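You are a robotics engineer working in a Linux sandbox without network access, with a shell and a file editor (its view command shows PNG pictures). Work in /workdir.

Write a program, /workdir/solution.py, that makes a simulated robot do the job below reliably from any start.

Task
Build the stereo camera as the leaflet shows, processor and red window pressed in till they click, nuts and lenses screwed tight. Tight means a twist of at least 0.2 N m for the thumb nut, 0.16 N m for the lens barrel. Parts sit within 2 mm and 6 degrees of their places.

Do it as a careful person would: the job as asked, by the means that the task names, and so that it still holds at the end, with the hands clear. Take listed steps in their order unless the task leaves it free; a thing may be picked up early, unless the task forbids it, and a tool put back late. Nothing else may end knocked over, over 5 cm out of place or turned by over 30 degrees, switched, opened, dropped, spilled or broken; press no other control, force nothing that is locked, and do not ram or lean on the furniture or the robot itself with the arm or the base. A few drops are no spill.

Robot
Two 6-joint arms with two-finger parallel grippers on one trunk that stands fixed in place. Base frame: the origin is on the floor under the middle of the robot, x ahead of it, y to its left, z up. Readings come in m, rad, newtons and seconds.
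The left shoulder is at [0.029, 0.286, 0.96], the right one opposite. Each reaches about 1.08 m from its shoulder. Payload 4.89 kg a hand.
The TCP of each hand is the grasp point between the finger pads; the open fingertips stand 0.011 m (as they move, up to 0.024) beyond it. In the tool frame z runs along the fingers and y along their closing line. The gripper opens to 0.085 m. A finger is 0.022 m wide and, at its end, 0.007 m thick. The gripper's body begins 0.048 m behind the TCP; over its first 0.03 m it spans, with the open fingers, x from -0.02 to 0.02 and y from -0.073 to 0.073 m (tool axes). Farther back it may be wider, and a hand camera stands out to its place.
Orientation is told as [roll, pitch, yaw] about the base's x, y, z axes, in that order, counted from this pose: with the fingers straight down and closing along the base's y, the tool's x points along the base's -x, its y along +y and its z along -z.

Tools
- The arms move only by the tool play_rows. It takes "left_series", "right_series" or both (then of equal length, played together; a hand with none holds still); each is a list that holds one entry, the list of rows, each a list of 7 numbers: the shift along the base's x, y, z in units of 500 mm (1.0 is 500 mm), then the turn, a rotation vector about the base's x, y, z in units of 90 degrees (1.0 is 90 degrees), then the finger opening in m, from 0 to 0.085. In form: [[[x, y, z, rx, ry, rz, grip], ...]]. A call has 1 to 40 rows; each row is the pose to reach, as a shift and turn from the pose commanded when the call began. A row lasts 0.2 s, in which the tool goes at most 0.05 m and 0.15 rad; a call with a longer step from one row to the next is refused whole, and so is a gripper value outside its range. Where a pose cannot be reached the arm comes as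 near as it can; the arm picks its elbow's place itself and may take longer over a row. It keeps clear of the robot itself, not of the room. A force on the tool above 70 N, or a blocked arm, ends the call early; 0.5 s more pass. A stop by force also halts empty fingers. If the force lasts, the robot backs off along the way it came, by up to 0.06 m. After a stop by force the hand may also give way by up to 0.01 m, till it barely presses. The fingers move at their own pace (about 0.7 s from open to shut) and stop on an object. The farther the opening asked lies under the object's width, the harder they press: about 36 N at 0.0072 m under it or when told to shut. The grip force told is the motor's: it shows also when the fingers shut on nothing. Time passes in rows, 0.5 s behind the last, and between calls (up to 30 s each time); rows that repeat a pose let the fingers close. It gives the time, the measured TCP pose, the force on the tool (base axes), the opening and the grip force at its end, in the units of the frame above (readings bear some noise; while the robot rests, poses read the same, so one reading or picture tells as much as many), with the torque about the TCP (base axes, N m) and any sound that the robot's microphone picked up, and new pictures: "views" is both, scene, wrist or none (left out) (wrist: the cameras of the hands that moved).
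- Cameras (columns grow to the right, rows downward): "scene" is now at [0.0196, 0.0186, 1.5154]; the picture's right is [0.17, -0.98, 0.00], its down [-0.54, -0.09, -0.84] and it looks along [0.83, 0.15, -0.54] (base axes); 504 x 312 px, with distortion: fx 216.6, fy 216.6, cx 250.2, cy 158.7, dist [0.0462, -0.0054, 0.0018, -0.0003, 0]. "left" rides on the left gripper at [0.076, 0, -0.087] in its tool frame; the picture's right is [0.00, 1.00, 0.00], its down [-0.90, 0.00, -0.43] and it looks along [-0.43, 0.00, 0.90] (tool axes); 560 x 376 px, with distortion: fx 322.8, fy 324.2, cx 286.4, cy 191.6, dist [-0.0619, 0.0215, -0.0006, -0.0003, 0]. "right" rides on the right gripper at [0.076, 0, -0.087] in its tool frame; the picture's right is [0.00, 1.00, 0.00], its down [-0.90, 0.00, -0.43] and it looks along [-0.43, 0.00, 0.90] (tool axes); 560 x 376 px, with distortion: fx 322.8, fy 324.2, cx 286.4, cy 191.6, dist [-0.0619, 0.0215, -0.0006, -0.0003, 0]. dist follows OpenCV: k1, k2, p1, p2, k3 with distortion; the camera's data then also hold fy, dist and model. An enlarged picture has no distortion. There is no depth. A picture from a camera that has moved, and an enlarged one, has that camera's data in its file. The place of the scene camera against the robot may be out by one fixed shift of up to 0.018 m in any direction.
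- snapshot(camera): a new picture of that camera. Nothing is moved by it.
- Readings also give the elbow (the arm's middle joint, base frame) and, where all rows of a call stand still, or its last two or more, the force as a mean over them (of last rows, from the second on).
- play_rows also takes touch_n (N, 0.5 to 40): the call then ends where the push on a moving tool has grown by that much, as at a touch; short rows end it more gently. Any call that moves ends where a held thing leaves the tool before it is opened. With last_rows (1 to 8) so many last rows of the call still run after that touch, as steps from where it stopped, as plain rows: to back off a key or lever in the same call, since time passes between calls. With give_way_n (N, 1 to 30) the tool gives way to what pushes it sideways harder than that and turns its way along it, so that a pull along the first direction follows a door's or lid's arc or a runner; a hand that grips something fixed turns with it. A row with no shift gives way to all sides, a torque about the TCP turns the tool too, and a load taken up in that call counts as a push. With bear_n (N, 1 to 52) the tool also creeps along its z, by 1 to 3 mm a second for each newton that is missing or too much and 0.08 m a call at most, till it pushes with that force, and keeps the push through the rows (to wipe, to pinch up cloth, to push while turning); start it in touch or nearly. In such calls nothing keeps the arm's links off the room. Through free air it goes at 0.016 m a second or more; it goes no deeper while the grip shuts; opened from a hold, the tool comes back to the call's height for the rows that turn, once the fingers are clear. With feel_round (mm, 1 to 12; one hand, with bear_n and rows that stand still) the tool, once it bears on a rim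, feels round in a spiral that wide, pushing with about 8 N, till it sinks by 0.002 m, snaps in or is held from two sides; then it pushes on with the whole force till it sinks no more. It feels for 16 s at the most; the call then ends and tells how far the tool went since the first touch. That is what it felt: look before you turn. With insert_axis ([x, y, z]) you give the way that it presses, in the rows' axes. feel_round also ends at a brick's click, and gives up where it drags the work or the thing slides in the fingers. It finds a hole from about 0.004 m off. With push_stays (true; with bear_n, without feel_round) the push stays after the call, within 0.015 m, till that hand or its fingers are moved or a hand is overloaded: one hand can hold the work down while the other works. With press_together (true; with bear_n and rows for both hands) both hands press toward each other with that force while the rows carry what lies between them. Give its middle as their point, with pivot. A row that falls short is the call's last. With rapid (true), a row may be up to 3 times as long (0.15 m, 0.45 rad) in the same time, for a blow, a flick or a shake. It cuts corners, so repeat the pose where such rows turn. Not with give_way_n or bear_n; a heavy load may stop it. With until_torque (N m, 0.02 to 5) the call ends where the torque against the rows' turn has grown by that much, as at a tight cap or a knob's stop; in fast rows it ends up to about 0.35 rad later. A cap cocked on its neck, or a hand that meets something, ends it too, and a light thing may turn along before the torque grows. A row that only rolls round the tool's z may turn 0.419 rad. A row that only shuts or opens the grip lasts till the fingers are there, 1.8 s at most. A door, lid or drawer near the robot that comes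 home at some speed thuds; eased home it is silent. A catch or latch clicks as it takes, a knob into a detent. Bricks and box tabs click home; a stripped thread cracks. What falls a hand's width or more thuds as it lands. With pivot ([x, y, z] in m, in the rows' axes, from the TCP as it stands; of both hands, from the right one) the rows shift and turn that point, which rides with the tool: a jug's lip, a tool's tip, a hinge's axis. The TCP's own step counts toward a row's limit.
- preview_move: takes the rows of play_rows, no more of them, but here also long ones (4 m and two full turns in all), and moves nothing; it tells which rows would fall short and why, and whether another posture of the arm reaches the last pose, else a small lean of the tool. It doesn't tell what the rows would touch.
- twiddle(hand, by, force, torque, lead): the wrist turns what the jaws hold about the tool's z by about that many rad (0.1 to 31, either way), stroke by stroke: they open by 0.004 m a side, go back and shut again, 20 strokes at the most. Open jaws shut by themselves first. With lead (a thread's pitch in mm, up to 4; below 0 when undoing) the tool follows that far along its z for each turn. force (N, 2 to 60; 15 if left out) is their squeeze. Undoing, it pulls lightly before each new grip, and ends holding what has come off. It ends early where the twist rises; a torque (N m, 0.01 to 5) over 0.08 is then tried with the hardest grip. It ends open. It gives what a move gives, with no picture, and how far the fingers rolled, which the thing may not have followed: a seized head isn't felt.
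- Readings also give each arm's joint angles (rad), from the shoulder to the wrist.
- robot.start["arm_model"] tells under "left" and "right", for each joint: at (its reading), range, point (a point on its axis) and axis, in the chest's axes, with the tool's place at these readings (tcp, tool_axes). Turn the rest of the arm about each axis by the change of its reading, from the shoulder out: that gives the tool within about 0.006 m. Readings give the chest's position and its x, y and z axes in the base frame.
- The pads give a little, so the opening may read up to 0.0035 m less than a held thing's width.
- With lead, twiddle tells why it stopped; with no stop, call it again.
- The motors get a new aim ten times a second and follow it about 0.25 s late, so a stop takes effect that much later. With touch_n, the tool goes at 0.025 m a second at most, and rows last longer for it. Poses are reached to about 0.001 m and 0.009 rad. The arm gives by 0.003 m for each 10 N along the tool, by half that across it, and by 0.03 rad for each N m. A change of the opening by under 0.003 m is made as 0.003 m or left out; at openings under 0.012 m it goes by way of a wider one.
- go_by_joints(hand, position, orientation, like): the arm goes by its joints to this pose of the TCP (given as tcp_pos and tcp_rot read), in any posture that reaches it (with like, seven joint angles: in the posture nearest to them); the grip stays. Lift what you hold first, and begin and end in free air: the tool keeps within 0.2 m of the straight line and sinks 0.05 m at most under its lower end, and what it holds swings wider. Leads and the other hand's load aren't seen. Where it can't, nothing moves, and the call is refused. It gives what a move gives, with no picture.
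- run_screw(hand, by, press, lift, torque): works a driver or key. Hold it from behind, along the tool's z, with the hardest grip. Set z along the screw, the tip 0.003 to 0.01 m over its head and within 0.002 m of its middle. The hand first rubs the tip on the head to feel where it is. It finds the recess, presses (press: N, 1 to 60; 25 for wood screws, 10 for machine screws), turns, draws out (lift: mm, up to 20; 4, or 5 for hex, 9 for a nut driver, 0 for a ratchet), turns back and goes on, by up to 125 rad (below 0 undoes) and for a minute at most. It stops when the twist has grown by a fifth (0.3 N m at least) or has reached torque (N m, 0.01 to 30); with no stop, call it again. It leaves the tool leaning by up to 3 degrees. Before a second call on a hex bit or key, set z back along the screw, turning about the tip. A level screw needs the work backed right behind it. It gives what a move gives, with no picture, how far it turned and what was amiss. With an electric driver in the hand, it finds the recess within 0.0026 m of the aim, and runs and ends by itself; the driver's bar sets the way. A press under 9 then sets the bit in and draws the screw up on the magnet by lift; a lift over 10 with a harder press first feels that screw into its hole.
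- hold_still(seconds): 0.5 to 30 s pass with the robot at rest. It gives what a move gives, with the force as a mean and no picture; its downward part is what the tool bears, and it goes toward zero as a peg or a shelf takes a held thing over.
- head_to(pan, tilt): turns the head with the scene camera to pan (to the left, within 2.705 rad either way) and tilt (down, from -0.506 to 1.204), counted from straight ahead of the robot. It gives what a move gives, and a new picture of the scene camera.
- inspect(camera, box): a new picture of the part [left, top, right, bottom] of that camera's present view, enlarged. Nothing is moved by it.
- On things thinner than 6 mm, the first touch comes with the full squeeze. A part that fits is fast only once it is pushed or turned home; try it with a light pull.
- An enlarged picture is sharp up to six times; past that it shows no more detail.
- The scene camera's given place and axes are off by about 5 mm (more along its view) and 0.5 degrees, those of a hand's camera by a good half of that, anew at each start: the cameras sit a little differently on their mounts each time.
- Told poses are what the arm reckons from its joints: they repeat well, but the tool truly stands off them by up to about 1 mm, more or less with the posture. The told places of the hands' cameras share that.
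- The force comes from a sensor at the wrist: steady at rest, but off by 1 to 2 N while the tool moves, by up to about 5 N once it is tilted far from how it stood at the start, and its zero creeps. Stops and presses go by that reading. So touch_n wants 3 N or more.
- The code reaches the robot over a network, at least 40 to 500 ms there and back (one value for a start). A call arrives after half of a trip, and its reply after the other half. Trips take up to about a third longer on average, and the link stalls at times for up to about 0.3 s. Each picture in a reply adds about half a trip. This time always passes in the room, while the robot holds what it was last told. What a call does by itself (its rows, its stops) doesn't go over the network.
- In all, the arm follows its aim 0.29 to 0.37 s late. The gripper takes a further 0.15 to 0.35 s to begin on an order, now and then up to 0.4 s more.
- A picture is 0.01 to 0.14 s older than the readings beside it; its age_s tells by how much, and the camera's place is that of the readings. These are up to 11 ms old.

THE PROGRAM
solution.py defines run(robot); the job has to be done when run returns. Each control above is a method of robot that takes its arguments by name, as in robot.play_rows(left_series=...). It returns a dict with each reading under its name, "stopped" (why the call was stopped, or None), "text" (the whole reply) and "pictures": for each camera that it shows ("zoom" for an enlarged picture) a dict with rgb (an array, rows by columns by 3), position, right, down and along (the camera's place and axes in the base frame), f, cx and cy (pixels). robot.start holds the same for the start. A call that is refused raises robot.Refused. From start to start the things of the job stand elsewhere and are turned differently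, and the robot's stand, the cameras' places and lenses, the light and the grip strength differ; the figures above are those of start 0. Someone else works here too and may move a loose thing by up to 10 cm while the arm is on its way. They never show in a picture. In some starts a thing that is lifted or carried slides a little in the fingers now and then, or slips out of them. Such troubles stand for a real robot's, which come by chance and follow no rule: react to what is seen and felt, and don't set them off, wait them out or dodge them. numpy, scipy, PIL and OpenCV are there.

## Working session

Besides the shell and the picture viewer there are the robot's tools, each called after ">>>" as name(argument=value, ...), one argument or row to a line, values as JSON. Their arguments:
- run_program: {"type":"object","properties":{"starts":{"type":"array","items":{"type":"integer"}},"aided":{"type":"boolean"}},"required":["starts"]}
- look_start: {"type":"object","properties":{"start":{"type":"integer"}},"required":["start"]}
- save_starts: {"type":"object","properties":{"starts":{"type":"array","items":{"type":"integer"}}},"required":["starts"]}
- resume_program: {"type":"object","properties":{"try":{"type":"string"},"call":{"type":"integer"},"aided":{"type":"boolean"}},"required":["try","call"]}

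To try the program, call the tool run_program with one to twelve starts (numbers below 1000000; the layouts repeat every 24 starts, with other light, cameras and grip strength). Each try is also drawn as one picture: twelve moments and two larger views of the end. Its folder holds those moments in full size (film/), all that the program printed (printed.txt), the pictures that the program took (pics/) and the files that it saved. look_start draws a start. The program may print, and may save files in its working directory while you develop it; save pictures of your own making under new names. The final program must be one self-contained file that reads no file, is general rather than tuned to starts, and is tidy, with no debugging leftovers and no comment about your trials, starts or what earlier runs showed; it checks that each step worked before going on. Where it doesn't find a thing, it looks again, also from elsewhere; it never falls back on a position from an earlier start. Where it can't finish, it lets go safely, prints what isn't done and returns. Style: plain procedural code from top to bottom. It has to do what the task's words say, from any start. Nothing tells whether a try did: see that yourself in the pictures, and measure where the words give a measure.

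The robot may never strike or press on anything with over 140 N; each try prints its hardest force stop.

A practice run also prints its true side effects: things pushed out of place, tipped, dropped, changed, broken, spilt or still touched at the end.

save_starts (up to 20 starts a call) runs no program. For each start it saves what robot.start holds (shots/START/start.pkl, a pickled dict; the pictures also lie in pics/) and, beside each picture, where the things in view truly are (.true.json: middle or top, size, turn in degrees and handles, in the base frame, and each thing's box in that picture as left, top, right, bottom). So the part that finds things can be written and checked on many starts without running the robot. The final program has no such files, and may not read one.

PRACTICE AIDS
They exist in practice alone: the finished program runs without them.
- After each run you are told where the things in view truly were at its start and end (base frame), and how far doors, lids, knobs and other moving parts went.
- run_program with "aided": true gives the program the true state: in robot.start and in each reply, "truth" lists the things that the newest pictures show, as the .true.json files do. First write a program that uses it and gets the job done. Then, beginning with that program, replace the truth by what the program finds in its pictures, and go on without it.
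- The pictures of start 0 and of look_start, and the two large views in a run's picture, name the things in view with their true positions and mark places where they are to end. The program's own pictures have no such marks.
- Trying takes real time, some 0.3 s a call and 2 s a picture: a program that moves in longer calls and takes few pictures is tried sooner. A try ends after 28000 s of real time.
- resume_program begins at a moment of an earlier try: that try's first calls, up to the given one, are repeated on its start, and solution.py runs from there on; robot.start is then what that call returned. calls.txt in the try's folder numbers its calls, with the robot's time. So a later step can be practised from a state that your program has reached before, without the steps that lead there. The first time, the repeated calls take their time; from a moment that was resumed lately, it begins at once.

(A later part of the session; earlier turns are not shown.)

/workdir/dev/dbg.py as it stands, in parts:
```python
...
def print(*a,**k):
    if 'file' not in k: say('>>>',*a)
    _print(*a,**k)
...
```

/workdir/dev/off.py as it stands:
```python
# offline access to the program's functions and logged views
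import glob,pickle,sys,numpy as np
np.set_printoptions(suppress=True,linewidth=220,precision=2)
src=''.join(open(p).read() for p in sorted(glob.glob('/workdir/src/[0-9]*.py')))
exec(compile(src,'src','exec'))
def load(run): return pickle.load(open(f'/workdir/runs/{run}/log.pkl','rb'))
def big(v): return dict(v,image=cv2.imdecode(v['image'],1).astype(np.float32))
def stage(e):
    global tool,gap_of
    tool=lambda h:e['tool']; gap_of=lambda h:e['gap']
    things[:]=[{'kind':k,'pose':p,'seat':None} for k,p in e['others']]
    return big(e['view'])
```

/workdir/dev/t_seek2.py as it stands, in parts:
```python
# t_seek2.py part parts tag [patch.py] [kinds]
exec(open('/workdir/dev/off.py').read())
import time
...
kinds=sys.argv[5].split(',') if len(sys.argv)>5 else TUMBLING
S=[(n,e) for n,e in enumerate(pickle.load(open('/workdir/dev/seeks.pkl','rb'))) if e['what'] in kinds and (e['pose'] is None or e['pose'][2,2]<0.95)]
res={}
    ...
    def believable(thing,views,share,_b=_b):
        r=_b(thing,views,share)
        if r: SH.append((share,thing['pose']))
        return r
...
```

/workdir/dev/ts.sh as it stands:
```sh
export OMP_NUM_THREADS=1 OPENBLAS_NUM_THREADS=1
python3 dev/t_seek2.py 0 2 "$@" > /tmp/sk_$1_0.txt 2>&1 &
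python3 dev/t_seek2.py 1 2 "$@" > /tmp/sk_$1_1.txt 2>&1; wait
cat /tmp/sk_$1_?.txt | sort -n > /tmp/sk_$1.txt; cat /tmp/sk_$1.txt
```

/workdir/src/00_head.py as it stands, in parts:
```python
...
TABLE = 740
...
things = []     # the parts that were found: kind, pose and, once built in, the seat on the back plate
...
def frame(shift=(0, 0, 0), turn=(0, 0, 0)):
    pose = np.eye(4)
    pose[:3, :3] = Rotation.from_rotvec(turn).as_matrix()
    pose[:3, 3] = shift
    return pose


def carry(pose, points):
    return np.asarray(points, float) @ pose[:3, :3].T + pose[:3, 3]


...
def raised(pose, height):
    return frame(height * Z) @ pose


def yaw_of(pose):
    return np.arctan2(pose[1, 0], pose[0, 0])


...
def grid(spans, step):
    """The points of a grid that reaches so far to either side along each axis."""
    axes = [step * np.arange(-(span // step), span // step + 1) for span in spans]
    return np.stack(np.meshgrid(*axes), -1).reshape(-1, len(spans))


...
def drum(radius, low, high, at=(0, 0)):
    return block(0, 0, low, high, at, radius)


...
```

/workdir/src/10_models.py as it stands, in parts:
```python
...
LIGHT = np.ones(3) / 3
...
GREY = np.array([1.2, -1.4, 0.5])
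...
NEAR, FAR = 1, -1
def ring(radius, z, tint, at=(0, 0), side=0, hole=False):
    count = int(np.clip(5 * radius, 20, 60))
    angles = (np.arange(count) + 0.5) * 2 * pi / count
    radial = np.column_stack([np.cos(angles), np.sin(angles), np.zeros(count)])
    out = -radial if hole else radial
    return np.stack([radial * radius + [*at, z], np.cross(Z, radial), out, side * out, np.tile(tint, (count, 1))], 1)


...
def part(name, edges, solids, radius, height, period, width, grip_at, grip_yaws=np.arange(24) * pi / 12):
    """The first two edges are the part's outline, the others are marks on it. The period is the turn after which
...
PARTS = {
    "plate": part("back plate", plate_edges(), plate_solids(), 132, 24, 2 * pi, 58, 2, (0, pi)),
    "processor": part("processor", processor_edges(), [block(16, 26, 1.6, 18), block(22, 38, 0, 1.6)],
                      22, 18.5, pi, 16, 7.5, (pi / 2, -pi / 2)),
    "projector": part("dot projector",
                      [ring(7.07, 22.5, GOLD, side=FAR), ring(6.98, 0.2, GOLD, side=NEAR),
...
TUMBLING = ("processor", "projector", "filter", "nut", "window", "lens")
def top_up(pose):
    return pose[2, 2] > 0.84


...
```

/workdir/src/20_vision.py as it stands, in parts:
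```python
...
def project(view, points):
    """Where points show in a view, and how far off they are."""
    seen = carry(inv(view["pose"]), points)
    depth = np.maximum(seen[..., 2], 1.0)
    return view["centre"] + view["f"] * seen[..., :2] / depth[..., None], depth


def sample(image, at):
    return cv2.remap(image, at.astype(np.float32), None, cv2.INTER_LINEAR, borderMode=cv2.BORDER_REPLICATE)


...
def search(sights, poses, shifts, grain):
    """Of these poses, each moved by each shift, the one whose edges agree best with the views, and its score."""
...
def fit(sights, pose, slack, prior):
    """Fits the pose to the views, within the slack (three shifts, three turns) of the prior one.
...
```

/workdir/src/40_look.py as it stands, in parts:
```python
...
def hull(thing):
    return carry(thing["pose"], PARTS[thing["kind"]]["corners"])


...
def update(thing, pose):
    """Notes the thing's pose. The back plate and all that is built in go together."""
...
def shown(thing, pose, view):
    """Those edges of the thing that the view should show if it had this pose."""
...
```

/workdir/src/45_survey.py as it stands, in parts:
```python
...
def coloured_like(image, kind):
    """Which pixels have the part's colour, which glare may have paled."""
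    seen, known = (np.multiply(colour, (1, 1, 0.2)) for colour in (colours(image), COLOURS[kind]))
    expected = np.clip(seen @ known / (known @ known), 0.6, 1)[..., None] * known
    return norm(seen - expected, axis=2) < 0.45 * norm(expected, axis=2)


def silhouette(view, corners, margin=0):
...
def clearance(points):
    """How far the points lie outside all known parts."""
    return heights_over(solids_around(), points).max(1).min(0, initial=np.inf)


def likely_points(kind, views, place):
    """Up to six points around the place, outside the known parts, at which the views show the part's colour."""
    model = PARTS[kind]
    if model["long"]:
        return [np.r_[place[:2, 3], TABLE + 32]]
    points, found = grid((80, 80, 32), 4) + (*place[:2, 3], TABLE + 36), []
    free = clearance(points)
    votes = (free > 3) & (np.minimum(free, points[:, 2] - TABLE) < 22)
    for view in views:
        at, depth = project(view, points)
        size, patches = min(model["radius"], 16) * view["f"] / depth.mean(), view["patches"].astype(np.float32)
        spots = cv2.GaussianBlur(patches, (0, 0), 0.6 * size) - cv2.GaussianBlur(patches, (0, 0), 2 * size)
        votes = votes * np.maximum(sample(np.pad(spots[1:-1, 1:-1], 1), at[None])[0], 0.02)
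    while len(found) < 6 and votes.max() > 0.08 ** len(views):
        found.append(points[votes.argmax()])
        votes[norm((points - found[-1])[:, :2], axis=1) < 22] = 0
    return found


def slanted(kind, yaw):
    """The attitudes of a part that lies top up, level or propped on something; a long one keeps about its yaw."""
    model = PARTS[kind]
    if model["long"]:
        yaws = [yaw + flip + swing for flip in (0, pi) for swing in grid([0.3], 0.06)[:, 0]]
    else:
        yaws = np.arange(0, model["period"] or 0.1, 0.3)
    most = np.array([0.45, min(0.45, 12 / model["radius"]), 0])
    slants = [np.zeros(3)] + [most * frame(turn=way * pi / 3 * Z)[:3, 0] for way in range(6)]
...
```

```bash
cat /tmp/sk_base.txt | cut -c1-150
```

```text
  0 ok  036_start25 21 processor 0.62 (876, 296, 755, 109) [(876, 296, 755, 109)] 22s
  1 ok  036_start25 24 processor 0.61 (876, 296, 755, 105) [(876, 296, 755, 109)] 22s
  5 ok  036_start25 56 window 0.48 (781, 97, 751, 86) [(780, 97, 751, 90)] 11s
  6 ok  036_start25 60 window 0.00 None [] 4s
  7 ok  036_start25 67 lens 0.54 (737, 92, 756, 88) [(736, 92, 756, 90)] 14s
  8 ok  036_start25 72 lens 0.49 (737, 92, 757, 89) [(736, 92, 756, 90)] 73s
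  9 ok  036_start25 75 lens 0.57 (737, 92, 757, 89) [(736, 92, 756, 90)] 14s
 10 ok  036_start25 80 lens 0.53 (737, 92, 756, 89) [(736, 92, 756, 90)] 10s
 11 ok  036_start25 83 lens 0.55 (737, 92, 757, 89) [(736, 92, 756, 90)] 12s
 12 ok  036_start27 18 processor 0.76 (890, 286, 748, 99) [(890, 286, 750, 100)] 15s
 13 ok  036_start27 22 processor 0.77 (699, 260, 748, 100) [(699, 260, 750, 100)] 16s
 14 ok  036_start27 25 processor 0.75 (699, 260, 748, 100) [(699, 260, 750, 100)] 14s
 16 ok  036_start27 36 projector 0.49 (745, 56, 747, 90) [(746, 56, 747, 90)] 6s
 18 ok  036_start27 61 nut 0.65 (689, 379, 746, 179) [(689, 379, 747, 180)] 9s
 20 ok  036_start27 68 nut 0.63 (642, 319, 746, 178) [(642, 319, 747, 180)] 8s
 21 ok  036_start27 72 nut 0.57 (800, 338, 752, 90) [(800, 338, 753, 90)] 21s
 22 ok  036_start27 75 nut 0.50 (800, 339, 750, 86) [(800, 338, 753, 90)] 24s
 24 ok  036_start27 86 window 0.70 (836, -83, 748, 86) [(835, -82, 751, 90)] 9s
 26 ok  036_start27 97 lens 0.44 (785, 511, 756, 177) [(784, 511, 756, 180)] 32s
 27 ok  036_start27 101 lens 0.52 (798, 402, 756, 89) [(798, 402, 756, 90)] 15s
 28 ok  036_start27 104 lens 0.57 (798, 402, 755, 89) [(798, 402, 756, 90)] 15s
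 36 ok  037_start29 44 filter 0.63 (841, 115, 748, 93) [(840, 115, 749, 90)] 9s
 37 ok  037_start29 48 filter 0.71 (715, 261, 748, 93) [(715, 261, 749, 90)] 8s
 39 ok  037_start29 59 nut 0.71 (839, -138, 745, 177) [(839, -138, 747, 180)] 28s
 40 ok  037_start29 63 nut 0.64 (742, -101, 751, 90) [(742, -101, 753, 90)] 24s
 41 ok  037_start29 66 nut 0.60 (742, -101, 751, 91) [(742, -101, 753, 90)] 23s
 43 ok  037_start29 80 lens 0.41 (838, -168, 755, 86) [(837, -169, 756, 90)] 57s
 44 ok  037_start29 84 lens 0.49 (740, -322, 755, 89) [(740, -323, 756, 90)] 55s
 45 ok  037_start29 87 lens 0.55 (740, -322, 755, 89) [(740, -323, 756, 90)] 13s
 47 ok  037_start30 17 processor 0.70 (704, 37, 748, 99) [(703, 37, 750, 100)] 19s
 49 ok  037_start30 46 nut 0.60 (772, -251, 745, 178) [(771, -250, 747, 180)] 9s
 50 ok  037_start30 50 nut 0.52 (700, -262, 751, 90) [(699, -262, 753, 90)] 10s
 51 ok  037_start30 53 nut 0.54 (700, -262, 751, 89) [(699, -262, 753, 90)] 13s
 52 ok  037_start30 57 nut 0.92 (680, 60, 746, 1) [(680, 60, 747, 0)] 17s
 53 ok  037_start30 66 window 0.64 (722, -140, 746, 178) [(722, -139, 748, 180)] 8s
 54 ok  037_start30 70 window 0.54 (683, -263, 750, 90) [(683, -262, 751, 90)] 8s
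 55 ok  037_start30 73 window 0.55 (684, -262, 750, 90) [(683, -262, 751, 90)] 9s
 57 ok  037_start30 84 lens 0.44 (839, -36, 756, 86) [(837, -36, 756, 90)] 60s
 58 ok  037_start30 88 lens 0.47 (680, -124, 755, 88) [(680, -123, 756, 90)] 67s
 59 ok  037_start30 91 lens 0.51 (680, -124, 755, 90) [(680, -123, 756, 90)] 17s
 60 ok  037_start32 24 projector 0.57 (833, -136, 747, 87) [(832, -136, 747, 90)] 8s
 62 BAD 037_start32 48 nut 0.00 None [(836, 170, 751, 35)] 42s
 63 BAD 037_start32 51 nut 0.00 None [(836, 170, 751, 35)] 41s
 65 ok  037_start32 62 window 0.57 (746, 53, 747, 177) [(746, 52, 748, 180)] 10s
 66 ok  037_start32 66 window 0.61 (695, 142, 751, 90) [(694, 141, 751, 90)] 8s
 67 ok  037_start32 69 window 0.63 (695, 141, 750, 90) [(694, 141, 751, 90)] 10s
 70 ok  038_start26 98 window 0.75 (870, 275, 746, 178) [(870, 275, 748, 180)] 8s
 71 ok  038_start26 102 window 0.63 (680, 238, 750, 89) [(680, 239, 751, 90)] 11s
 74 BAD 038_start30 118 lens 0.36 (748, -195, 759, 178) [(748, -194, 756, 0)] 57s
 75 ok  038_start30 122 lens 0.43 (680, -258, 754, 87) [(680, -257, 756, 90)] 56s
 79 ok  041_start50 86 nut 0.70 (752, -176, 745, 179) [(752, -176, 747, 180)] 9s
 80 BAD 041_start50 94 nut 0.44 (719, -168, 748, 44) [(717, -168, 747, 180)] 7s
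 81 ok  041_start50 98 nut 0.65 (720, -273, 745, 178) [(720, -273, 747, 180)] 11s
 82 ok  041_start59 29 projector 0.50 (668, -125, 744, 85) [(668, -125, 747, 90)] 6s
 85 ok  043_start58 33 projector 0.61 (731, -6, 747, 87) [(730, -6, 747, 90)] 7s
 86 ok  043_start58 37 projector 0.65 (720, -240, 752, 179) [(720, -240, 752, 180)] 7s
 87 ok  043_start58 41 projector 0.66 (780, -299, 747, 87) [(780, -299, 747, 90)] 7s
 94 ok  051_start15 33 processor 0.00 None [] 2s
 96  ?  054_start125 114 lens 0.51 (827, -132, 755, 88) [] 13s
 99  ?  055_start132 17 processor 0.72 (725, 234, 748, 100) [] 13s
100  ?  055_start132 21 processor 0.78 (719, 301, 748, 100) [] 16s
106 ok  055_start133 124 lens 0.00 None [] 35s
108 ok  055_start133 177 lens 0.00 None [] 48s
113  ?  055_start143 30 projector 0.55 (625, 88, 746, 87) [] 6s
115  ?  056_start148 102 window 0.70 (693, 12, 747, 178) [] 8s
116  ?  056_start148 106 window 0.62 (672, 178, 751, 90) [] 6s
117  ?  056_start148 111 window 0.69 (678, 201, 747, 179) [] 10s
118  ?  056_start148 115 window 0.61 (693, 278, 751, 90) [] 8s
119  ?  056_start148 120 window 0.61 (735, 186, 751, 90) [] 9s
122  ?  057_start145 37 nut 0.41 (807, 218, 754, 88) [] 35s
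123  ?  057_start145 42 nut 0.53 (807, 205, 751, 89) [] 29s
124  ?  057_start145 47 nut 0.60 (889, 253, 744, 178) [] 12s
125  ?  057_start145 51 nut 0.56 (713, 237, 750, 90) [] 10s
127 ok  057_start145 62 nut 0.00 None [] 37s
```

```bash
cd /workdir; cat > dev/vseek.py <<'EOF'
# vseek.py tag n...
exec(open('/workdir/dev/off.py').read())
S=pickle.load(open('/workdir/dev/seeks.pkl','rb')); res={}
for f in glob.glob('/tmp/sk_%s_?.pkl'%sys.argv[1]): res.update(pickle.load(open(f,'rb')))
rows=[]
for n in map(int,sys.argv[2:]):
    e=S[n]; things[:]=e['things']; k=e['what']; row=[]; pose=res.get(n); ref=pose if pose is not None else e['pose'] if e['pose'] is not None else e['place']
    for v in e['views']:
        v=big(v); at=np.clip(project(v,carry(ref,PARTS[k]['height']/2*Z))[0].round().astype(int),60,np.array(v['image'].shape[1::-1])-60)
        im=cv2.resize(v['image'][at[1]-60:at[1]+60,at[0]-60:at[0]+60],None,fx=2.5,fy=2.5,interpolation=cv2.INTER_CUBIC)
        im=(255*(np.clip(im,0,255)/255)**0.8).astype(np.uint8)
        if pose is not None:
            for p in project(v,carry(pose,shown({'kind':k,'seat':None},pose,v)[:,0]))[0]:
                cv2.circle(im,tuple(((p-at+60+0.5)*2.5-0.5).round().astype(int)),0,(255,255,0),-1)
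        cv2.putText(im,str(n),(3,15),0,0.5,(255,255,0)); row.append(im)
    rows.append(np.hstack(row))
if len(rows)%2: rows.append(0*rows[0])
cv2.imwrite('/workdir/pics/m1.png',np.vstack([np.hstack(rows[i:i+2]) for i in range(0,len(rows),2)])[:,:,::-1])
EOF
python3 dev/vseek.py base 62 74 80 43 57 26 58 75
```

```text
(no output)
```

View /workdir/pics/m1.png

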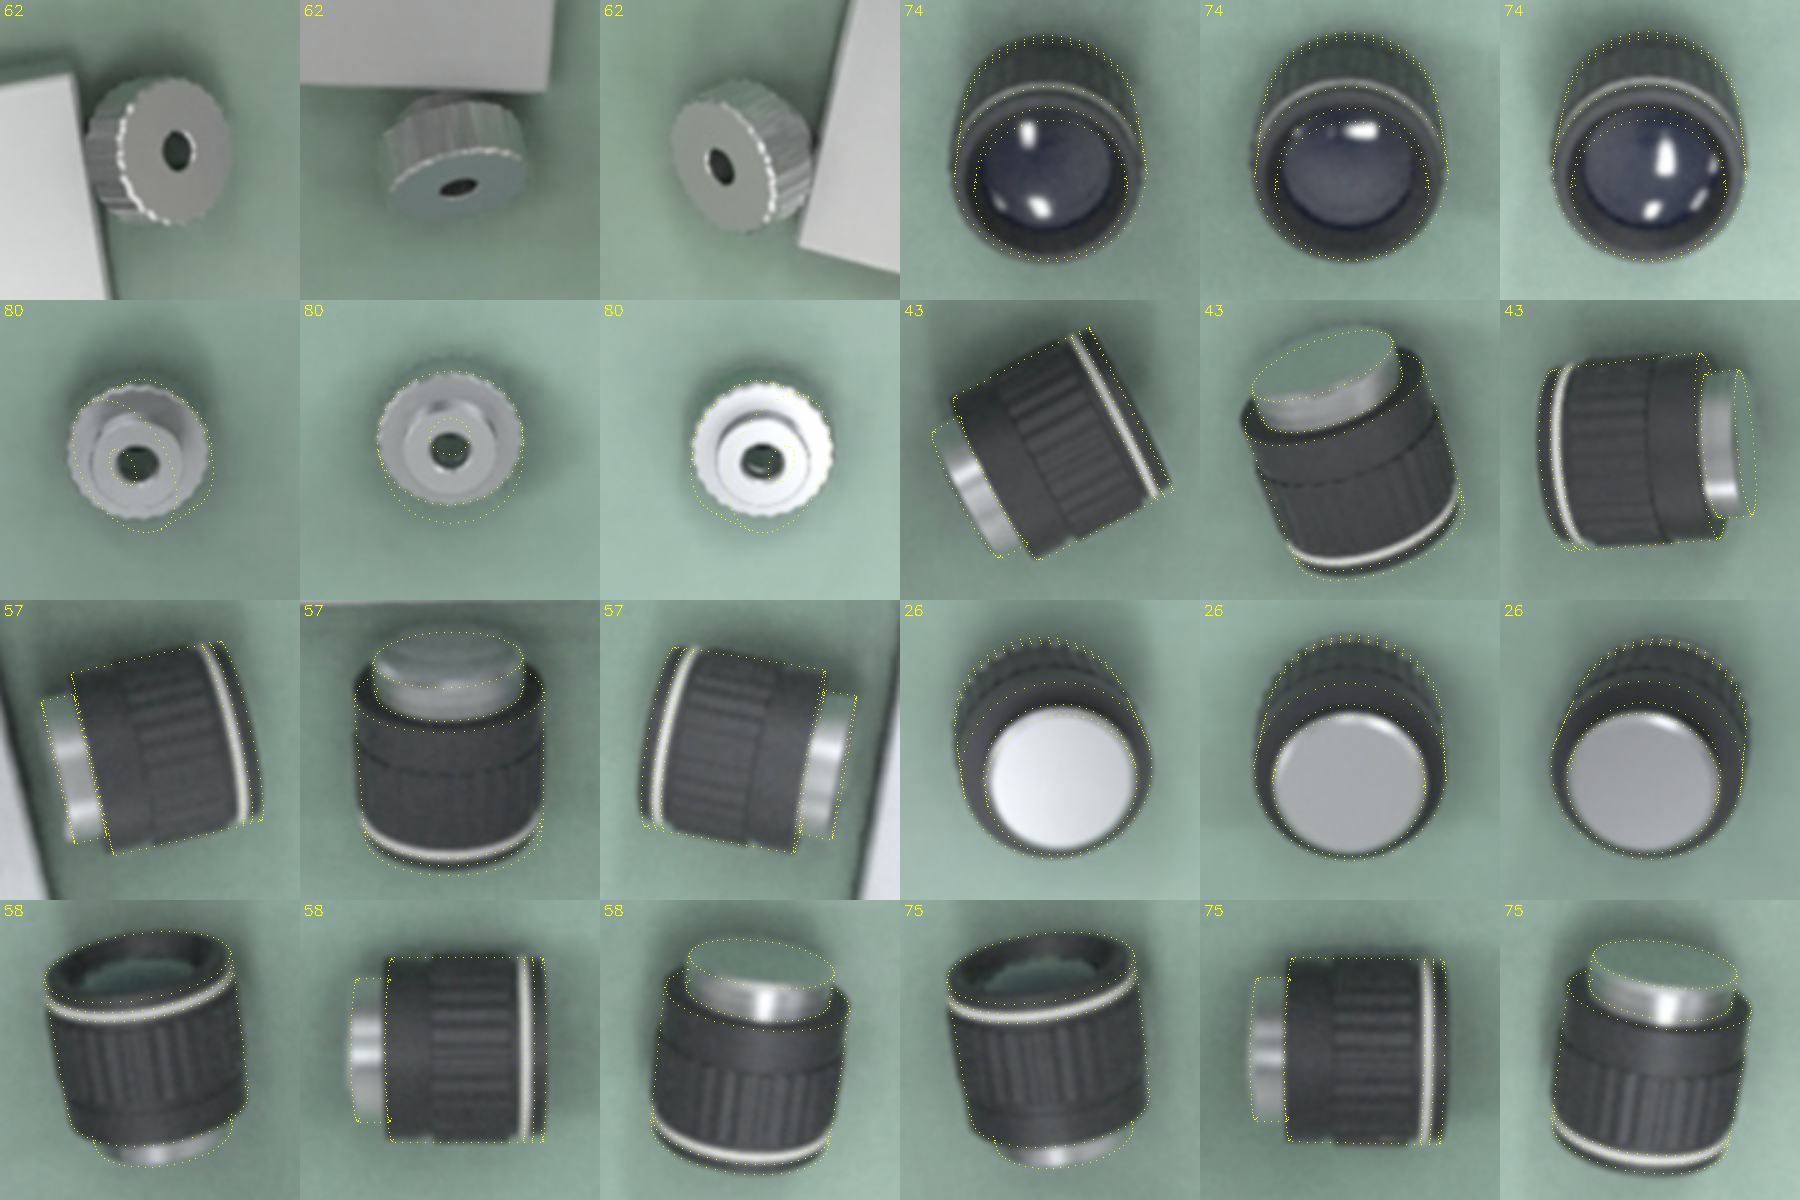

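```bash
cd /workdir; cat > /tmp/p1.py <<'EOF'
PARTS["nut"]=part("thumb nut",
                [ring(12.24, 15.18, GREY, side=FAR), ring(12.82, 14.8, GREY, side=NEAR),
                 ring(3.49, 15, LIGHT, side=FAR, hole=True), ring(3.49, 14.6, LIGHT, side=NEAR, hole=True), ring(3.4, 0.1, LIGHT, hole=True)],
                [drum(12.8, 5, 14.8), drum(8, 0, 5)], 13, 15, 0, 25.5, 4)
def tumbled(kind):
    if PARTS[kind]["period"]:
        ways, yaws, tilts = np.arange(24) * pi / 12, (0, pi / 2), (0.8, 1.83)
        inverted = [(way, pi, 0) for way in ways[:12]]
    else:
        ways, yaws, tilts, inverted = np.arange(24) * pi / 12, (0,), (0.7, 1.1, pi / 2), [(0, pi, 0)]
    groups = [[(way, tilt, yaw) for way in ways for yaw in yaws] for tilt in tilts] + [inverted]
    return [[frame(turn=turn) for turn in Rotation.from_euler("ZYZ", angles).as_rotvec()] for angles in groups]
DBG=[]
def best_attitude(thing, views, point, attitudes):
    model, starts, fits = PARTS[thing["kind"]], [], [(0, 0, None)]
    span, grain = np.clip(model["radius"] / 2, 6, 20), np.clip(model["radius"] / 8, 2, 4)
    shifts, skip = grid((span, span, 16 if model["long"] else 10), grain), 1 + int(model["radius"] / 25)
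    for attitude in attitudes:
        pose = frame(point) @ attitude @ frame(-model["height"] / 2 * Z)
        lowest = carry(pose, model["corners"])[:, 2].min() - TABLE
        level = grain * max(0, round(lowest / grain))
        pose = raised(pose, level - lowest)
        sights = [(view, edges) for view in views if len(edges := shown(thing, pose, view)[::skip])]
        starts.append(search(sights, [pose], shifts[shifts[:, 2] >= -level], grain))
    for pose, sc in sorted(starts, key=lambda start: -start[1])[:4]:
        for _ in range(3):
            sights = [(view, edges) for view in views if len(edges := shown(thing, pose, view)) > 8]
            if len(sights) < 2:
                break
            pose, share0 = fit(sights, pose, (5, 5, 5, 0.15, 0.15, 0.15 if model["period"] else 1e-4), pose)
        else:
            counts=[len(edges) for _, edges in sights]
            share=np.average([fit([sight], pose, (0.5,0.5,0.5,1e-3,1e-3,1e-3), pose)[1] for sight in sights],weights=counts)
            ok=believable(dict(thing, pose=pose), views, share)
            DBG.append((round(share0,2),round(share,2),sum(counts),int(sc),carry(pose,model['height']/2*Z).round().astype(int).tolist(),int(np.degrees(np.arccos(np.clip(pose[2,2],-1,1)))),ok))
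            if ok:
                fits.append(((share - 0.25) * sum(counts), share, pose))
    return max(fits, key=lambda entry: entry[0])[1:]
def make_out(kind, views, place):
    thing, fits = {"kind": kind, "seat": None}, [(0, None)]; DBG.clear()
    views = [dict(view, patches=coloured_like(view["image"], kind)) for view in views]
    for point in likely_points(kind, views, place)[:3]:
        fits.append(best_attitude(thing, views, point, slanted(kind, yaw_of(place))))
        if kind in TUMBLING:
            fits += [best_attitude(thing, views, point, group) for group in tumbled(kind)]
        if max(share for share, _ in fits) > 0.65:
            break
    D=[]
    for d in sorted(DBG,key=lambda d:-d[1]):
        if not any(norm(np.subtract(d[4],o[4]))<3 and abs(d[5]-o[5])<8 for o in D): D.append(d)
    print('%3d    '%n,' | '.join('%.2f/%.2f n%d s%d %s t%d %s'%(*d[:6],'' if d[6] else 'x') for d in D[:4]))
    share, pose = max(fits, key=lambda entry: entry[0])
    return dict(thing, pose=pose) if share else None
EOF
timeout 575 bash dev/ts.sh p1 /tmp/p1.py nut > /dev/null; sort -s -n -k1,1 /tmp/sk_p1_?.txt | cut -c1-230
```

```text
 18     0.70/0.70 n227 s58 [689, 379, 741] t2 x | 0.68/0.69 n596 s187 [689, 379, 746] t179  | 0.41/0.45 n227 s35 [690, 378, 745] t16 x | 0.44/0.44 n224 s39 [688, 380, 746] t28 x
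 18 ok  036_start27 61 nut 0.69 (689, 379, 746, 179) [(689, 379, 747, 180)] 10s
 20     0.63/0.67 n206 s45 [642, 318, 743] t11 x | 0.66/0.66 n596 s188 [642, 319, 746] t179  | 0.44/0.43 n230 s107 [640, 320, 747] t29 x | 0.39/0.40 n405 s114 [640, 321, 751] t32 x
 20 ok  036_start27 68 nut 0.66 (642, 319, 746, 179) [(642, 319, 747, 180)] 10s
 21     0.56/0.58 n574 s72 [800, 338, 752] t90  | 0.52/0.53 n592 s48 [800, 343, 752] t92  | 0.37/0.39 n419 s29 [800, 339, 750] t42  | 0.34/0.35 n596 s45 [801, 338, 749] t171 x
 21 ok  036_start27 72 nut 0.58 (800, 338, 752, 90) [(800, 338, 753, 90)] 27s
 22     0.51/0.48 n598 s40 [800, 339, 751] t86  | 0.37/0.37 n597 s50 [803, 343, 755] t93  | 0.33/0.36 n596 s42 [800, 338, 748] t174  | 0.31/0.34 n418 s33 [798, 341, 751] t38 x
 22 ok  036_start27 75 nut 0.48 (800, 339, 751, 86) [(800, 338, 753, 90)] 26s
 39     0.27/0.25 n203 s-59 [821, -58, 741] t171 x | 0.23/0.24 n297 s-17 [855, -73, 753] t65 x | 0.22/0.24 n323 s-10 [857, -74, 753] t80 x | 0.21/0.21 n277 s-17 [832, -88, 746] t36 x
 39 BAD 037_start29 59 nut 0.00 None [(839, -138, 747, 180)] 26s
 40     0.61/0.58 n592 s91 [742, -101, 751] t90  | 0.37/0.37 n598 s35 [742, -101, 752] t175  | 0.36/0.36 n533 s35 [739, -101, 752] t90  | 0.31/0.33 n532 s22 [745, -103, 752] t66 x
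 40 ok  037_start29 63 nut 0.58 (742, -101, 751, 90) [(742, -101, 753, 90)] 30s
 41     0.39/0.51 n574 s61 [740, -101, 751] t91  | 0.36/0.38 n594 s29 [744, -101, 750] t171  | 0.34/0.33 n278 s-52 [817, -57, 741] t67 x | 0.28/0.32 n407 s16 [742, -106, 758] t33 x
 41 ok  037_start29 66 nut 0.51 (740, -101, 751, 91) [(742, -101, 753, 90)] 28s
 49     0.66/0.74 n230 s54 [772, -251, 741] t0 x | 0.63/0.73 n595 s228 [772, -251, 745] t178  | 0.58/0.67 n226 s34 [772, -251, 742] t8 x | 0.45/0.46 n230 s33 [770, -250, 745] t23 x
 49 ok  037_start30 46 nut 0.73 (772, -251, 745, 178) [(771, -250, 747, 180)] 8s
 50     0.49/0.54 n591 s62 [700, -262, 751] t90  | 0.33/0.34 n465 s23 [697, -260, 752] t63 x | 0.33/0.34 n593 s47 [704, -263, 748] t175 x | 0.35/0.33 n577 s43 [704, -258, 753] t93 x
 50 ok  037_start30 50 nut 0.54 (700, -262, 751, 90) [(699, -262, 753, 90)] 12s
 51     0.50/0.55 n577 s56 [699, -263, 751] t90  | 0.34/0.36 n596 s55 [703, -262, 749] t173  | 0.33/0.34 n600 s53 [703, -258, 753] t93 x | 0.33/0.33 n522 s28 [702, -263, 754] t67 x
 51 ok  037_start30 53 nut 0.55 (699, -263, 751, 90) [(699, -262, 753, 90)] 12s
 52     0.92/0.95 n227 s74 [680, 60, 746] t1  | 0.33/0.41 n398 s145 [681, 59, 750] t39  | 0.36/0.39 n596 s138 [680, 60, 751] t178  | 0.34/0.36 n413 s154 [682, 60, 754] t45 
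 52 ok  037_start30 57 nut 0.95 (680, 60, 746, 1) [(680, 60, 747, 0)] 25s
 62     0.21/0.23 n544 s-45 [783, 181, 760] t85 x | 0.16/0.22 n173 s-27 [800, 174, 747] t31 x | 0.21/0.22 n378 s-24 [812, 179, 751] t65 x | 0.19/0.22 n309 s-12 [782, 181, 751] t61 x
 62 BAD 037_start32 48 nut 0.00 None [(836, 170, 751, 35)] 24s
 63     0.22/0.25 n195 s-43 [810, 174, 747] t33 x | 0.21/0.23 n263 s9 [812, 177, 749] t44 x | 0.20/0.22 n415 s-13 [812, 177, 753] t64 x | 0.18/0.21 n255 s2 [812, 176, 748] t34 x
 63 BAD 037_start32 51 nut 0.00 None [(836, 170, 751, 35)] 18s
 79     0.73/0.73 n231 s45 [753, -176, 741] t1 x | 0.73/0.73 n596 s204 [752, -176, 745] t179  | 0.35/0.38 n229 s26 [754, -175, 746] t31 x | 0.39/0.38 n394 s102 [755, -176, 750] t36 
 79 ok  041_start50 86 nut 0.73 (752, -176, 745, 179) [(752, -176, 747, 180)] 10s
 80     0.74/0.74 n227 s45 [717, -168, 741] t1 x | 0.70/0.72 n596 s191 [717, -168, 745] t179  | 0.37/0.40 n402 s99 [717, -170, 748] t36  | 0.38/0.40 n397 s98 [717, -165, 751] t34 
 80 ok  041_start50 94 nut 0.72 (717, -168, 745, 179) [(717, -168, 747, 180)] 7s
 81     0.69/0.73 n230 s48 [720, -273, 741] t0 x | 0.66/0.72 n595 s211 [720, -273, 745] t178  | 0.39/0.43 n226 s28 [721, -272, 744] t16 x | 0.38/0.40 n224 s31 [720, -275, 745] t28 x
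 81 ok  041_start50 98 nut 0.72 (720, -273, 745, 178) [(720, -273, 747, 180)] 8s
122     0.76/0.78 n232 s24 [889, 253, 740] t1 x | 0.65/0.69 n597 s125 [889, 252, 745] t178  | 0.46/0.46 n287 s59 [807, 219, 750] t88 x | 0.47/0.44 n365 s74 [803, 227, 750] t90 x
122  ?  057_start145 37 nut 0.69 (889, 252, 745, 178) [] 15s
123     0.73/0.79 n230 s24 [889, 253, 740] t2 x | 0.66/0.68 n598 s102 [889, 253, 744] t178  | 0.44/0.44 n523 s75 [803, 224, 759] t90  | 0.42/0.44 n400 s62 [890, 251, 748] t36 
123  ?  057_start145 42 nut 0.68 (889, 253, 744, 178) [] 12s
124     0.70/0.77 n234 s25 [889, 253, 740] t0 x | 0.61/0.67 n596 s118 [889, 253, 744] t178  | 0.41/0.44 n327 s85 [807, 216, 750] t89 x | 0.41/0.42 n410 s37 [892, 251, 748] t55 
124  ?  057_start145 47 nut 0.67 (889, 253, 744, 178) [] 15s
125     0.53/0.62 n586 s64 [713, 237, 750] t90  | 0.35/0.35 n469 s48 [799, 217, 770] t63 x | 0.32/0.33 n596 s27 [713, 238, 750] t172 x | 0.33/0.33 n385 s34 [797, 221, 765] t40 x
125  ?  057_start145 51 nut 0.62 (713, 237, 750, 90) [] 18s
127     0.29/0.39 n363 s43 [806, 206, 751] t88  | 0.29/0.37 n557 s82 [803, 223, 753] t89  | 0.30/0.36 n389 s52 [807, 218, 752] t88  | 0.28/0.34 n360 s60 [856, 221, 751] t41 x
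127  ?  057_start145 62 nut 0.39 (806, 206, 751, 88) [] 18s
```

```bash
cd /workdir; python3 - <<'EOF'
s=open('/tmp/p1.py').read()
s=s.replace("share=np.average([fit([sight], pose, (0.5,0.5,0.5,1e-3,1e-3,1e-3), pose)[1] for sight in sights],weights=counts)","share=share0")
s=s.replace("likely_points(kind, views, place)[:3]","likely_points(kind, views, place)").replace("> 0.65:","> 0.5:")
s=s.replace("    D=[]\n","    D=[]; print('%3d  pts'%n,[p.round().astype(int).tolist() for p in likely_points(kind,views,place)])\n")
s+='''
def likely_points(kind, views, place):
    model = PARTS[kind]
    if model["long"]:
        return [np.r_[place[:2, 3], TABLE + 32]]
    points, found = grid((80, 80, 32), 4) + (*place[:2, 3], TABLE + 36), []
    free = clearance(points)
    votes = (free > 3) & (np.minimum(free, points[:, 2] - TABLE) < 22)
    for view in views:
        at, depth = project(view, points)
        known = np.any([silhouette(view, hull(other)) for other in things], 0)
        size, patches = min(model["radius"], 16) * view["f"] / depth.mean(), np.float32(view["patches"] * (1 - 0.6 * known))
        spots = cv2.GaussianBlur(patches, (0, 0), 0.6 * size) - cv2.GaussianBlur(patches, (0, 0), 2 * size)
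        votes = votes * np.maximum(sample(np.pad(spots[1:-1, 1:-1], 1), at[None])[0], 0.01)
    while len(found) < 6 and votes.max() > 0.04 ** len(views):
        found.append(points[votes.argmax()])
        votes[norm((points - found[-1])[:, :2], axis=1) < 22] = 0
    return found
def believable(thing, views, share):
    needed = 0.5 if thing["kind"] not in TUMBLING else 0.65 if top_up(thing["pose"]) else 0.35
    patches = np.concatenate([view["patches"][silhouette(view, hull(thing))] for view in views])
    middle, corners = carry(thing["pose"], [PARTS[thing["kind"]]["height"] / 2 * Z]), hull(thing)
    floor = TABLE + 9 * (clearance(corners * (1, 1, 0) + (TABLE + 5) * Z) < -2)
    lowest = (corners[:, 2] - floor).min()
    borne = lowest > -4.5 and min(lowest, clearance(corners).min()) < 8
    return share > needed and patches.mean() > 0.2 and clearance(middle)[0] > 2 and borne
'''
open('/tmp/p2.py','w').write(s)
EOF
timeout 575 bash dev/ts.sh p2 /tmp/p2.py nut > /dev/null; sort -s -n -k1,1 /tmp/sk_p2_?.txt | cut -c1-200
```

```text
 18  pts [[688, 379, 748]]
 18     0.70/0.70 n227 s58 [689, 379, 741] t2 x | 0.68/0.68 n596 s187 [689, 379, 746] t179  | 0.44/0.44 n224 s39 [688, 380, 746] t28 x | 0.41/0.41 n227 s35 [690, 378, 745] t16 x
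 18 ok  036_start27 61 nut 0.68 (689, 379, 746, 179) [(689, 379, 747, 180)] 9s
 20  pts [[644, 320, 748], [568, 296, 744], [568, 272, 744], [568, 320, 744], [568, 248, 744], [564, 344, 748]]
 20     0.66/0.66 n596 s188 [642, 319, 746] t179  | 0.63/0.63 n206 s45 [642, 318, 743] t11 x | 0.44/0.44 n230 s107 [640, 320, 747] t29 x | 0.39/0.39 n405 s114 [640, 321, 751] t32 x
 20 ok  036_start27 68 nut 0.66 (642, 319, 746, 179) [(642, 319, 747, 180)] 9s
 21  pts [[801, 337, 760], [785, 257, 756], [809, 261, 756], [789, 281, 784]]
 21     0.56/0.56 n574 s72 [800, 338, 752] t90  | 0.52/0.52 n592 s48 [800, 343, 752] t92  | 0.37/0.37 n419 s29 [800, 339, 750] t42  | 0.34/0.34 n596 s45 [801, 338, 749] t171 x
 21 ok  036_start27 72 nut 0.56 (800, 338, 752, 90) [(800, 338, 753, 90)] 9s
 22  pts [[800, 337, 760], [804, 257, 756], [780, 257, 756], [792, 277, 784]]
 22     0.51/0.51 n598 s40 [800, 339, 751] t86  | 0.37/0.37 n597 s46 [803, 343, 755] t93  | 0.33/0.33 n596 s42 [800, 338, 748] t174 x | 0.32/0.32 n448 s31 [802, 337, 756] t63 x
 22 ok  036_start27 75 nut 0.51 (800, 339, 751, 86) [(800, 338, 753, 90)] 9s
 39  pts [[837, -136, 748], [833, -80, 760], [853, -68, 752], [825, -56, 752], [869, -84, 752], [821, -152, 780]]
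 39     0.73/0.73 n534 s190 [839, -138, 745] t178  | 0.71/0.71 n212 s29 [839, -138, 741] t2 x | 0.41/0.41 n379 s81 [839, -140, 749] t38  | 0.40/0.40 n221 s11 [838, -139, 745] t26 x
 39 ok  037_start29 59 nut 0.73 (839, -138, 745, 178) [(839, -138, 747, 180)] 7s
 40  pts [[743, -101, 760], [823, -73, 772], [823, -49, 752], [807, -33, 760], [823, -97, 768]]
 40     0.61/0.61 n592 s91 [742, -101, 751] t90  | 0.37/0.37 n598 s35 [742, -101, 752] t175  | 0.36/0.36 n533 s35 [739, -101, 752] t90  | 0.31/0.31 n413 s39 [744, -108, 760] t34 x
 40 ok  037_start29 63 nut 0.61 (742, -101, 751, 90) [(742, -101, 753, 90)] 7s
 41  pts [[744, -99, 760], [820, -75, 776], [820, -51, 756], [804, -27, 760], [820, -99, 768]]
 41     0.39/0.39 n574 s61 [740, -101, 751] t91  | 0.36/0.36 n594 s29 [744, -101, 750] t171  | 0.34/0.34 n405 s24 [742, -106, 758] t33 x | 0.34/0.34 n278 s-52 [817, -57, 741] t67 x
 41 ok  037_start29 66 nut 0.39 (740, -101, 751, 91) [(742, -101, 753, 90)] 31s
 49  pts [[769, -252, 748], [785, -236, 748]]
 49     0.66/0.66 n230 s54 [772, -251, 741] t0 x | 0.63/0.63 n595 s228 [772, -251, 745] t178  | 0.58/0.58 n226 s34 [772, -251, 742] t8 x | 0.45/0.45 n230 s33 [770, -250, 745] t23 x
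 49 ok  037_start30 46 nut 0.63 (772, -251, 745, 178) [(771, -250, 747, 180)] 7s
 50  pts [[702, -260, 760]]
 50     0.49/0.49 n591 s62 [700, -262, 751] t90  | 0.35/0.35 n577 s43 [704, -258, 753] t93 x | 0.33/0.33 n465 s23 [697, -260, 752] t63 x | 0.33/0.33 n593 s47 [704, -263, 748] t175 x
 50 ok  037_start30 50 nut 0.49 (700, -262, 751, 90) [(699, -262, 753, 90)] 8s
 51  pts [[700, -263, 760]]
 51     0.50/0.50 n577 s56 [699, -263, 751] t90  | 0.34/0.34 n596 s55 [703, -262, 749] t173 x | 0.33/0.33 n522 s28 [702, -263, 754] t67 x | 0.33/0.33 n600 s53 [703, -258, 753] t93 x
 51 ok  037_start30 53 nut 0.50 (699, -263, 751, 90) [(699, -262, 753, 90)] 8s
 52  pts [[680, 60, 752], [760, 108, 772], [760, 12, 760], [760, 56, 752], [748, 88, 780], [604, -4, 772]]
 52     0.92/0.92 n227 s115 [680, 60, 746] t1  | 0.36/0.36 n596 s138 [680, 60, 751] t178  | 0.35/0.35 n231 s145 [678, 61, 752] t29 x | 0.34/0.34 n413 s154 [682, 60, 754] t45 x
 52 ok  037_start30 57 nut 0.92 (680, 60, 746, 1) [(680, 60, 747, 0)] 7s
 62  pts [[784, 175, 752], [808, 171, 756], [832, 171, 748], [784, 151, 752], [808, 147, 756], [808, 91, 756]]
 62     0.76/0.76 n411 s11 [836, 171, 749] t33  | 0.42/0.42 n226 s5 [837, 170, 749] t23 x | 0.31/0.31 n571 s27 [837, 171, 754] t167 x | 0.30/0.30 n572 s39 [827, 167, 753] t85 x
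 62 ok  037_start32 48 nut 0.76 (836, 171, 749, 33) [(836, 170, 751, 35)] 16s
 63  pts [[783, 170, 752], [807, 170, 756], [831, 174, 744], [795, 150, 752], [811, 90, 756], [775, 90, 752]]
 63     0.78/0.78 n412 s103 [836, 170, 750] t33  | 0.34/0.34 n572 s32 [827, 171, 754] t85 x | 0.32/0.32 n230 s-16 [837, 171, 749] t3 x | 0.30/0.30 n572 s28 [837, 171, 754] t168 x
 63 ok  037_start32 51 nut 0.78 (836, 170, 750, 33) [(836, 170, 751, 35)] 16s
 79  pts [[751, -177, 748]]
 79     0.73/0.73 n231 s45 [753, -176, 741] t1 x | 0.73/0.73 n596 s204 [752, -176, 745] t179  | 0.39/0.39 n394 s102 [755, -176, 750] t36  | 0.37/0.37 n223 s27 [752, -179, 747] t27 x
 79 ok  041_start50 86 nut 0.73 (752, -176, 745, 179) [(752, -176, 747, 180)] 8s
 80  pts [[715, -169, 748]]
 80     0.74/0.74 n227 s45 [717, -168, 741] t1 x | 0.70/0.70 n596 s191 [717, -168, 745] t179  | 0.38/0.38 n397 s98 [717, -165, 751] t34  | 0.37/0.37 n393 s102 [718, -167, 749] t35 
 80 ok  041_start50 94 nut 0.70 (717, -168, 745, 179) [(717, -168, 747, 180)] 7s
 81  pts [[718, -274, 748]]
 81     0.69/0.69 n230 s48 [720, -273, 741] t0 x | 0.66/0.66 n595 s211 [720, -273, 745] t178  | 0.39/0.39 n226 s28 [721, -272, 744] t16 x | 0.38/0.38 n224 s31 [720, -275, 745] t28 x
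 81 ok  041_start50 98 nut 0.66 (720, -273, 745, 178) [(720, -273, 747, 180)] 7s
122  pts [[890, 252, 744], [806, 224, 752], [850, 220, 752], [866, 252, 768], [850, 196, 752], [806, 200, 752]]
122     0.76/0.76 n232 s24 [889, 253, 740] t1 x | 0.65/0.65 n597 s125 [889, 252, 745] t178  | 0.40/0.40 n234 s12 [888, 254, 745] t23 x | 0.40/0.40 n400 s64 [890, 251, 748] t38 
122  ?  057_start145 37 nut 0.65 (889, 252, 745, 178) [] 7s
123  pts [[890, 252, 744], [806, 228, 752], [850, 216, 752], [806, 204, 752], [866, 252, 768]]
123     0.73/0.73 n230 s24 [889, 253, 740] t2 x | 0.66/0.66 n598 s102 [889, 253, 744] t178  | 0.43/0.43 n234 s7 [888, 254, 745] t23 x | 0.43/0.43 n409 s34 [891, 251, 748] t53 
123  ?  057_start145 42 nut 0.66 (889, 253, 744, 178) [] 7s
124  pts [[889, 252, 748], [805, 224, 752], [849, 216, 752], [805, 200, 752], [869, 240, 768], [873, 268, 760]]
124     0.70/0.70 n234 s25 [889, 253, 740] t0 x | 0.61/0.61 n596 s118 [889, 253, 744] t178  | 0.41/0.41 n410 s37 [892, 251, 748] t55  | 0.40/0.40 n398 s39 [890, 255, 752] t53 
124  ?  057_start145 47 nut 0.61 (889, 253, 744, 178) [] 8s
125  pts [[715, 237, 760], [639, 217, 752], [639, 157, 760], [639, 193, 744], [639, 241, 760], [795, 221, 776]]
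125     0.53/0.53 n586 s64 [713, 237, 750] t90  | 0.32/0.32 n596 s27 [713, 238, 750] t172 x | 0.30/0.30 n535 s24 [713, 241, 754] t66 x | 0.28/0.28 n404 s31 [716, 241, 750] t39 x
125  ?  057_start145 51 nut 0.53 (713, 237, 750, 90) [] 8s
127  pts [[860, 224, 756], [808, 224, 752], [804, 200, 752], [844, 208, 764], [836, 156, 788], [836, 232, 784]]
127     0.47/0.47 n118 s114 [831, 162, 778] t31 x | 0.44/0.44 n130 s118 [828, 162, 779] t79 x | 0.43/0.43 n148 s117 [829, 159, 779] t38 x | 0.40/0.40 n517 s82 [865, 218, 750] t60 
127  ?  057_start145 62 nut 0.40 (865, 218, 750, 60) [] 38s
```

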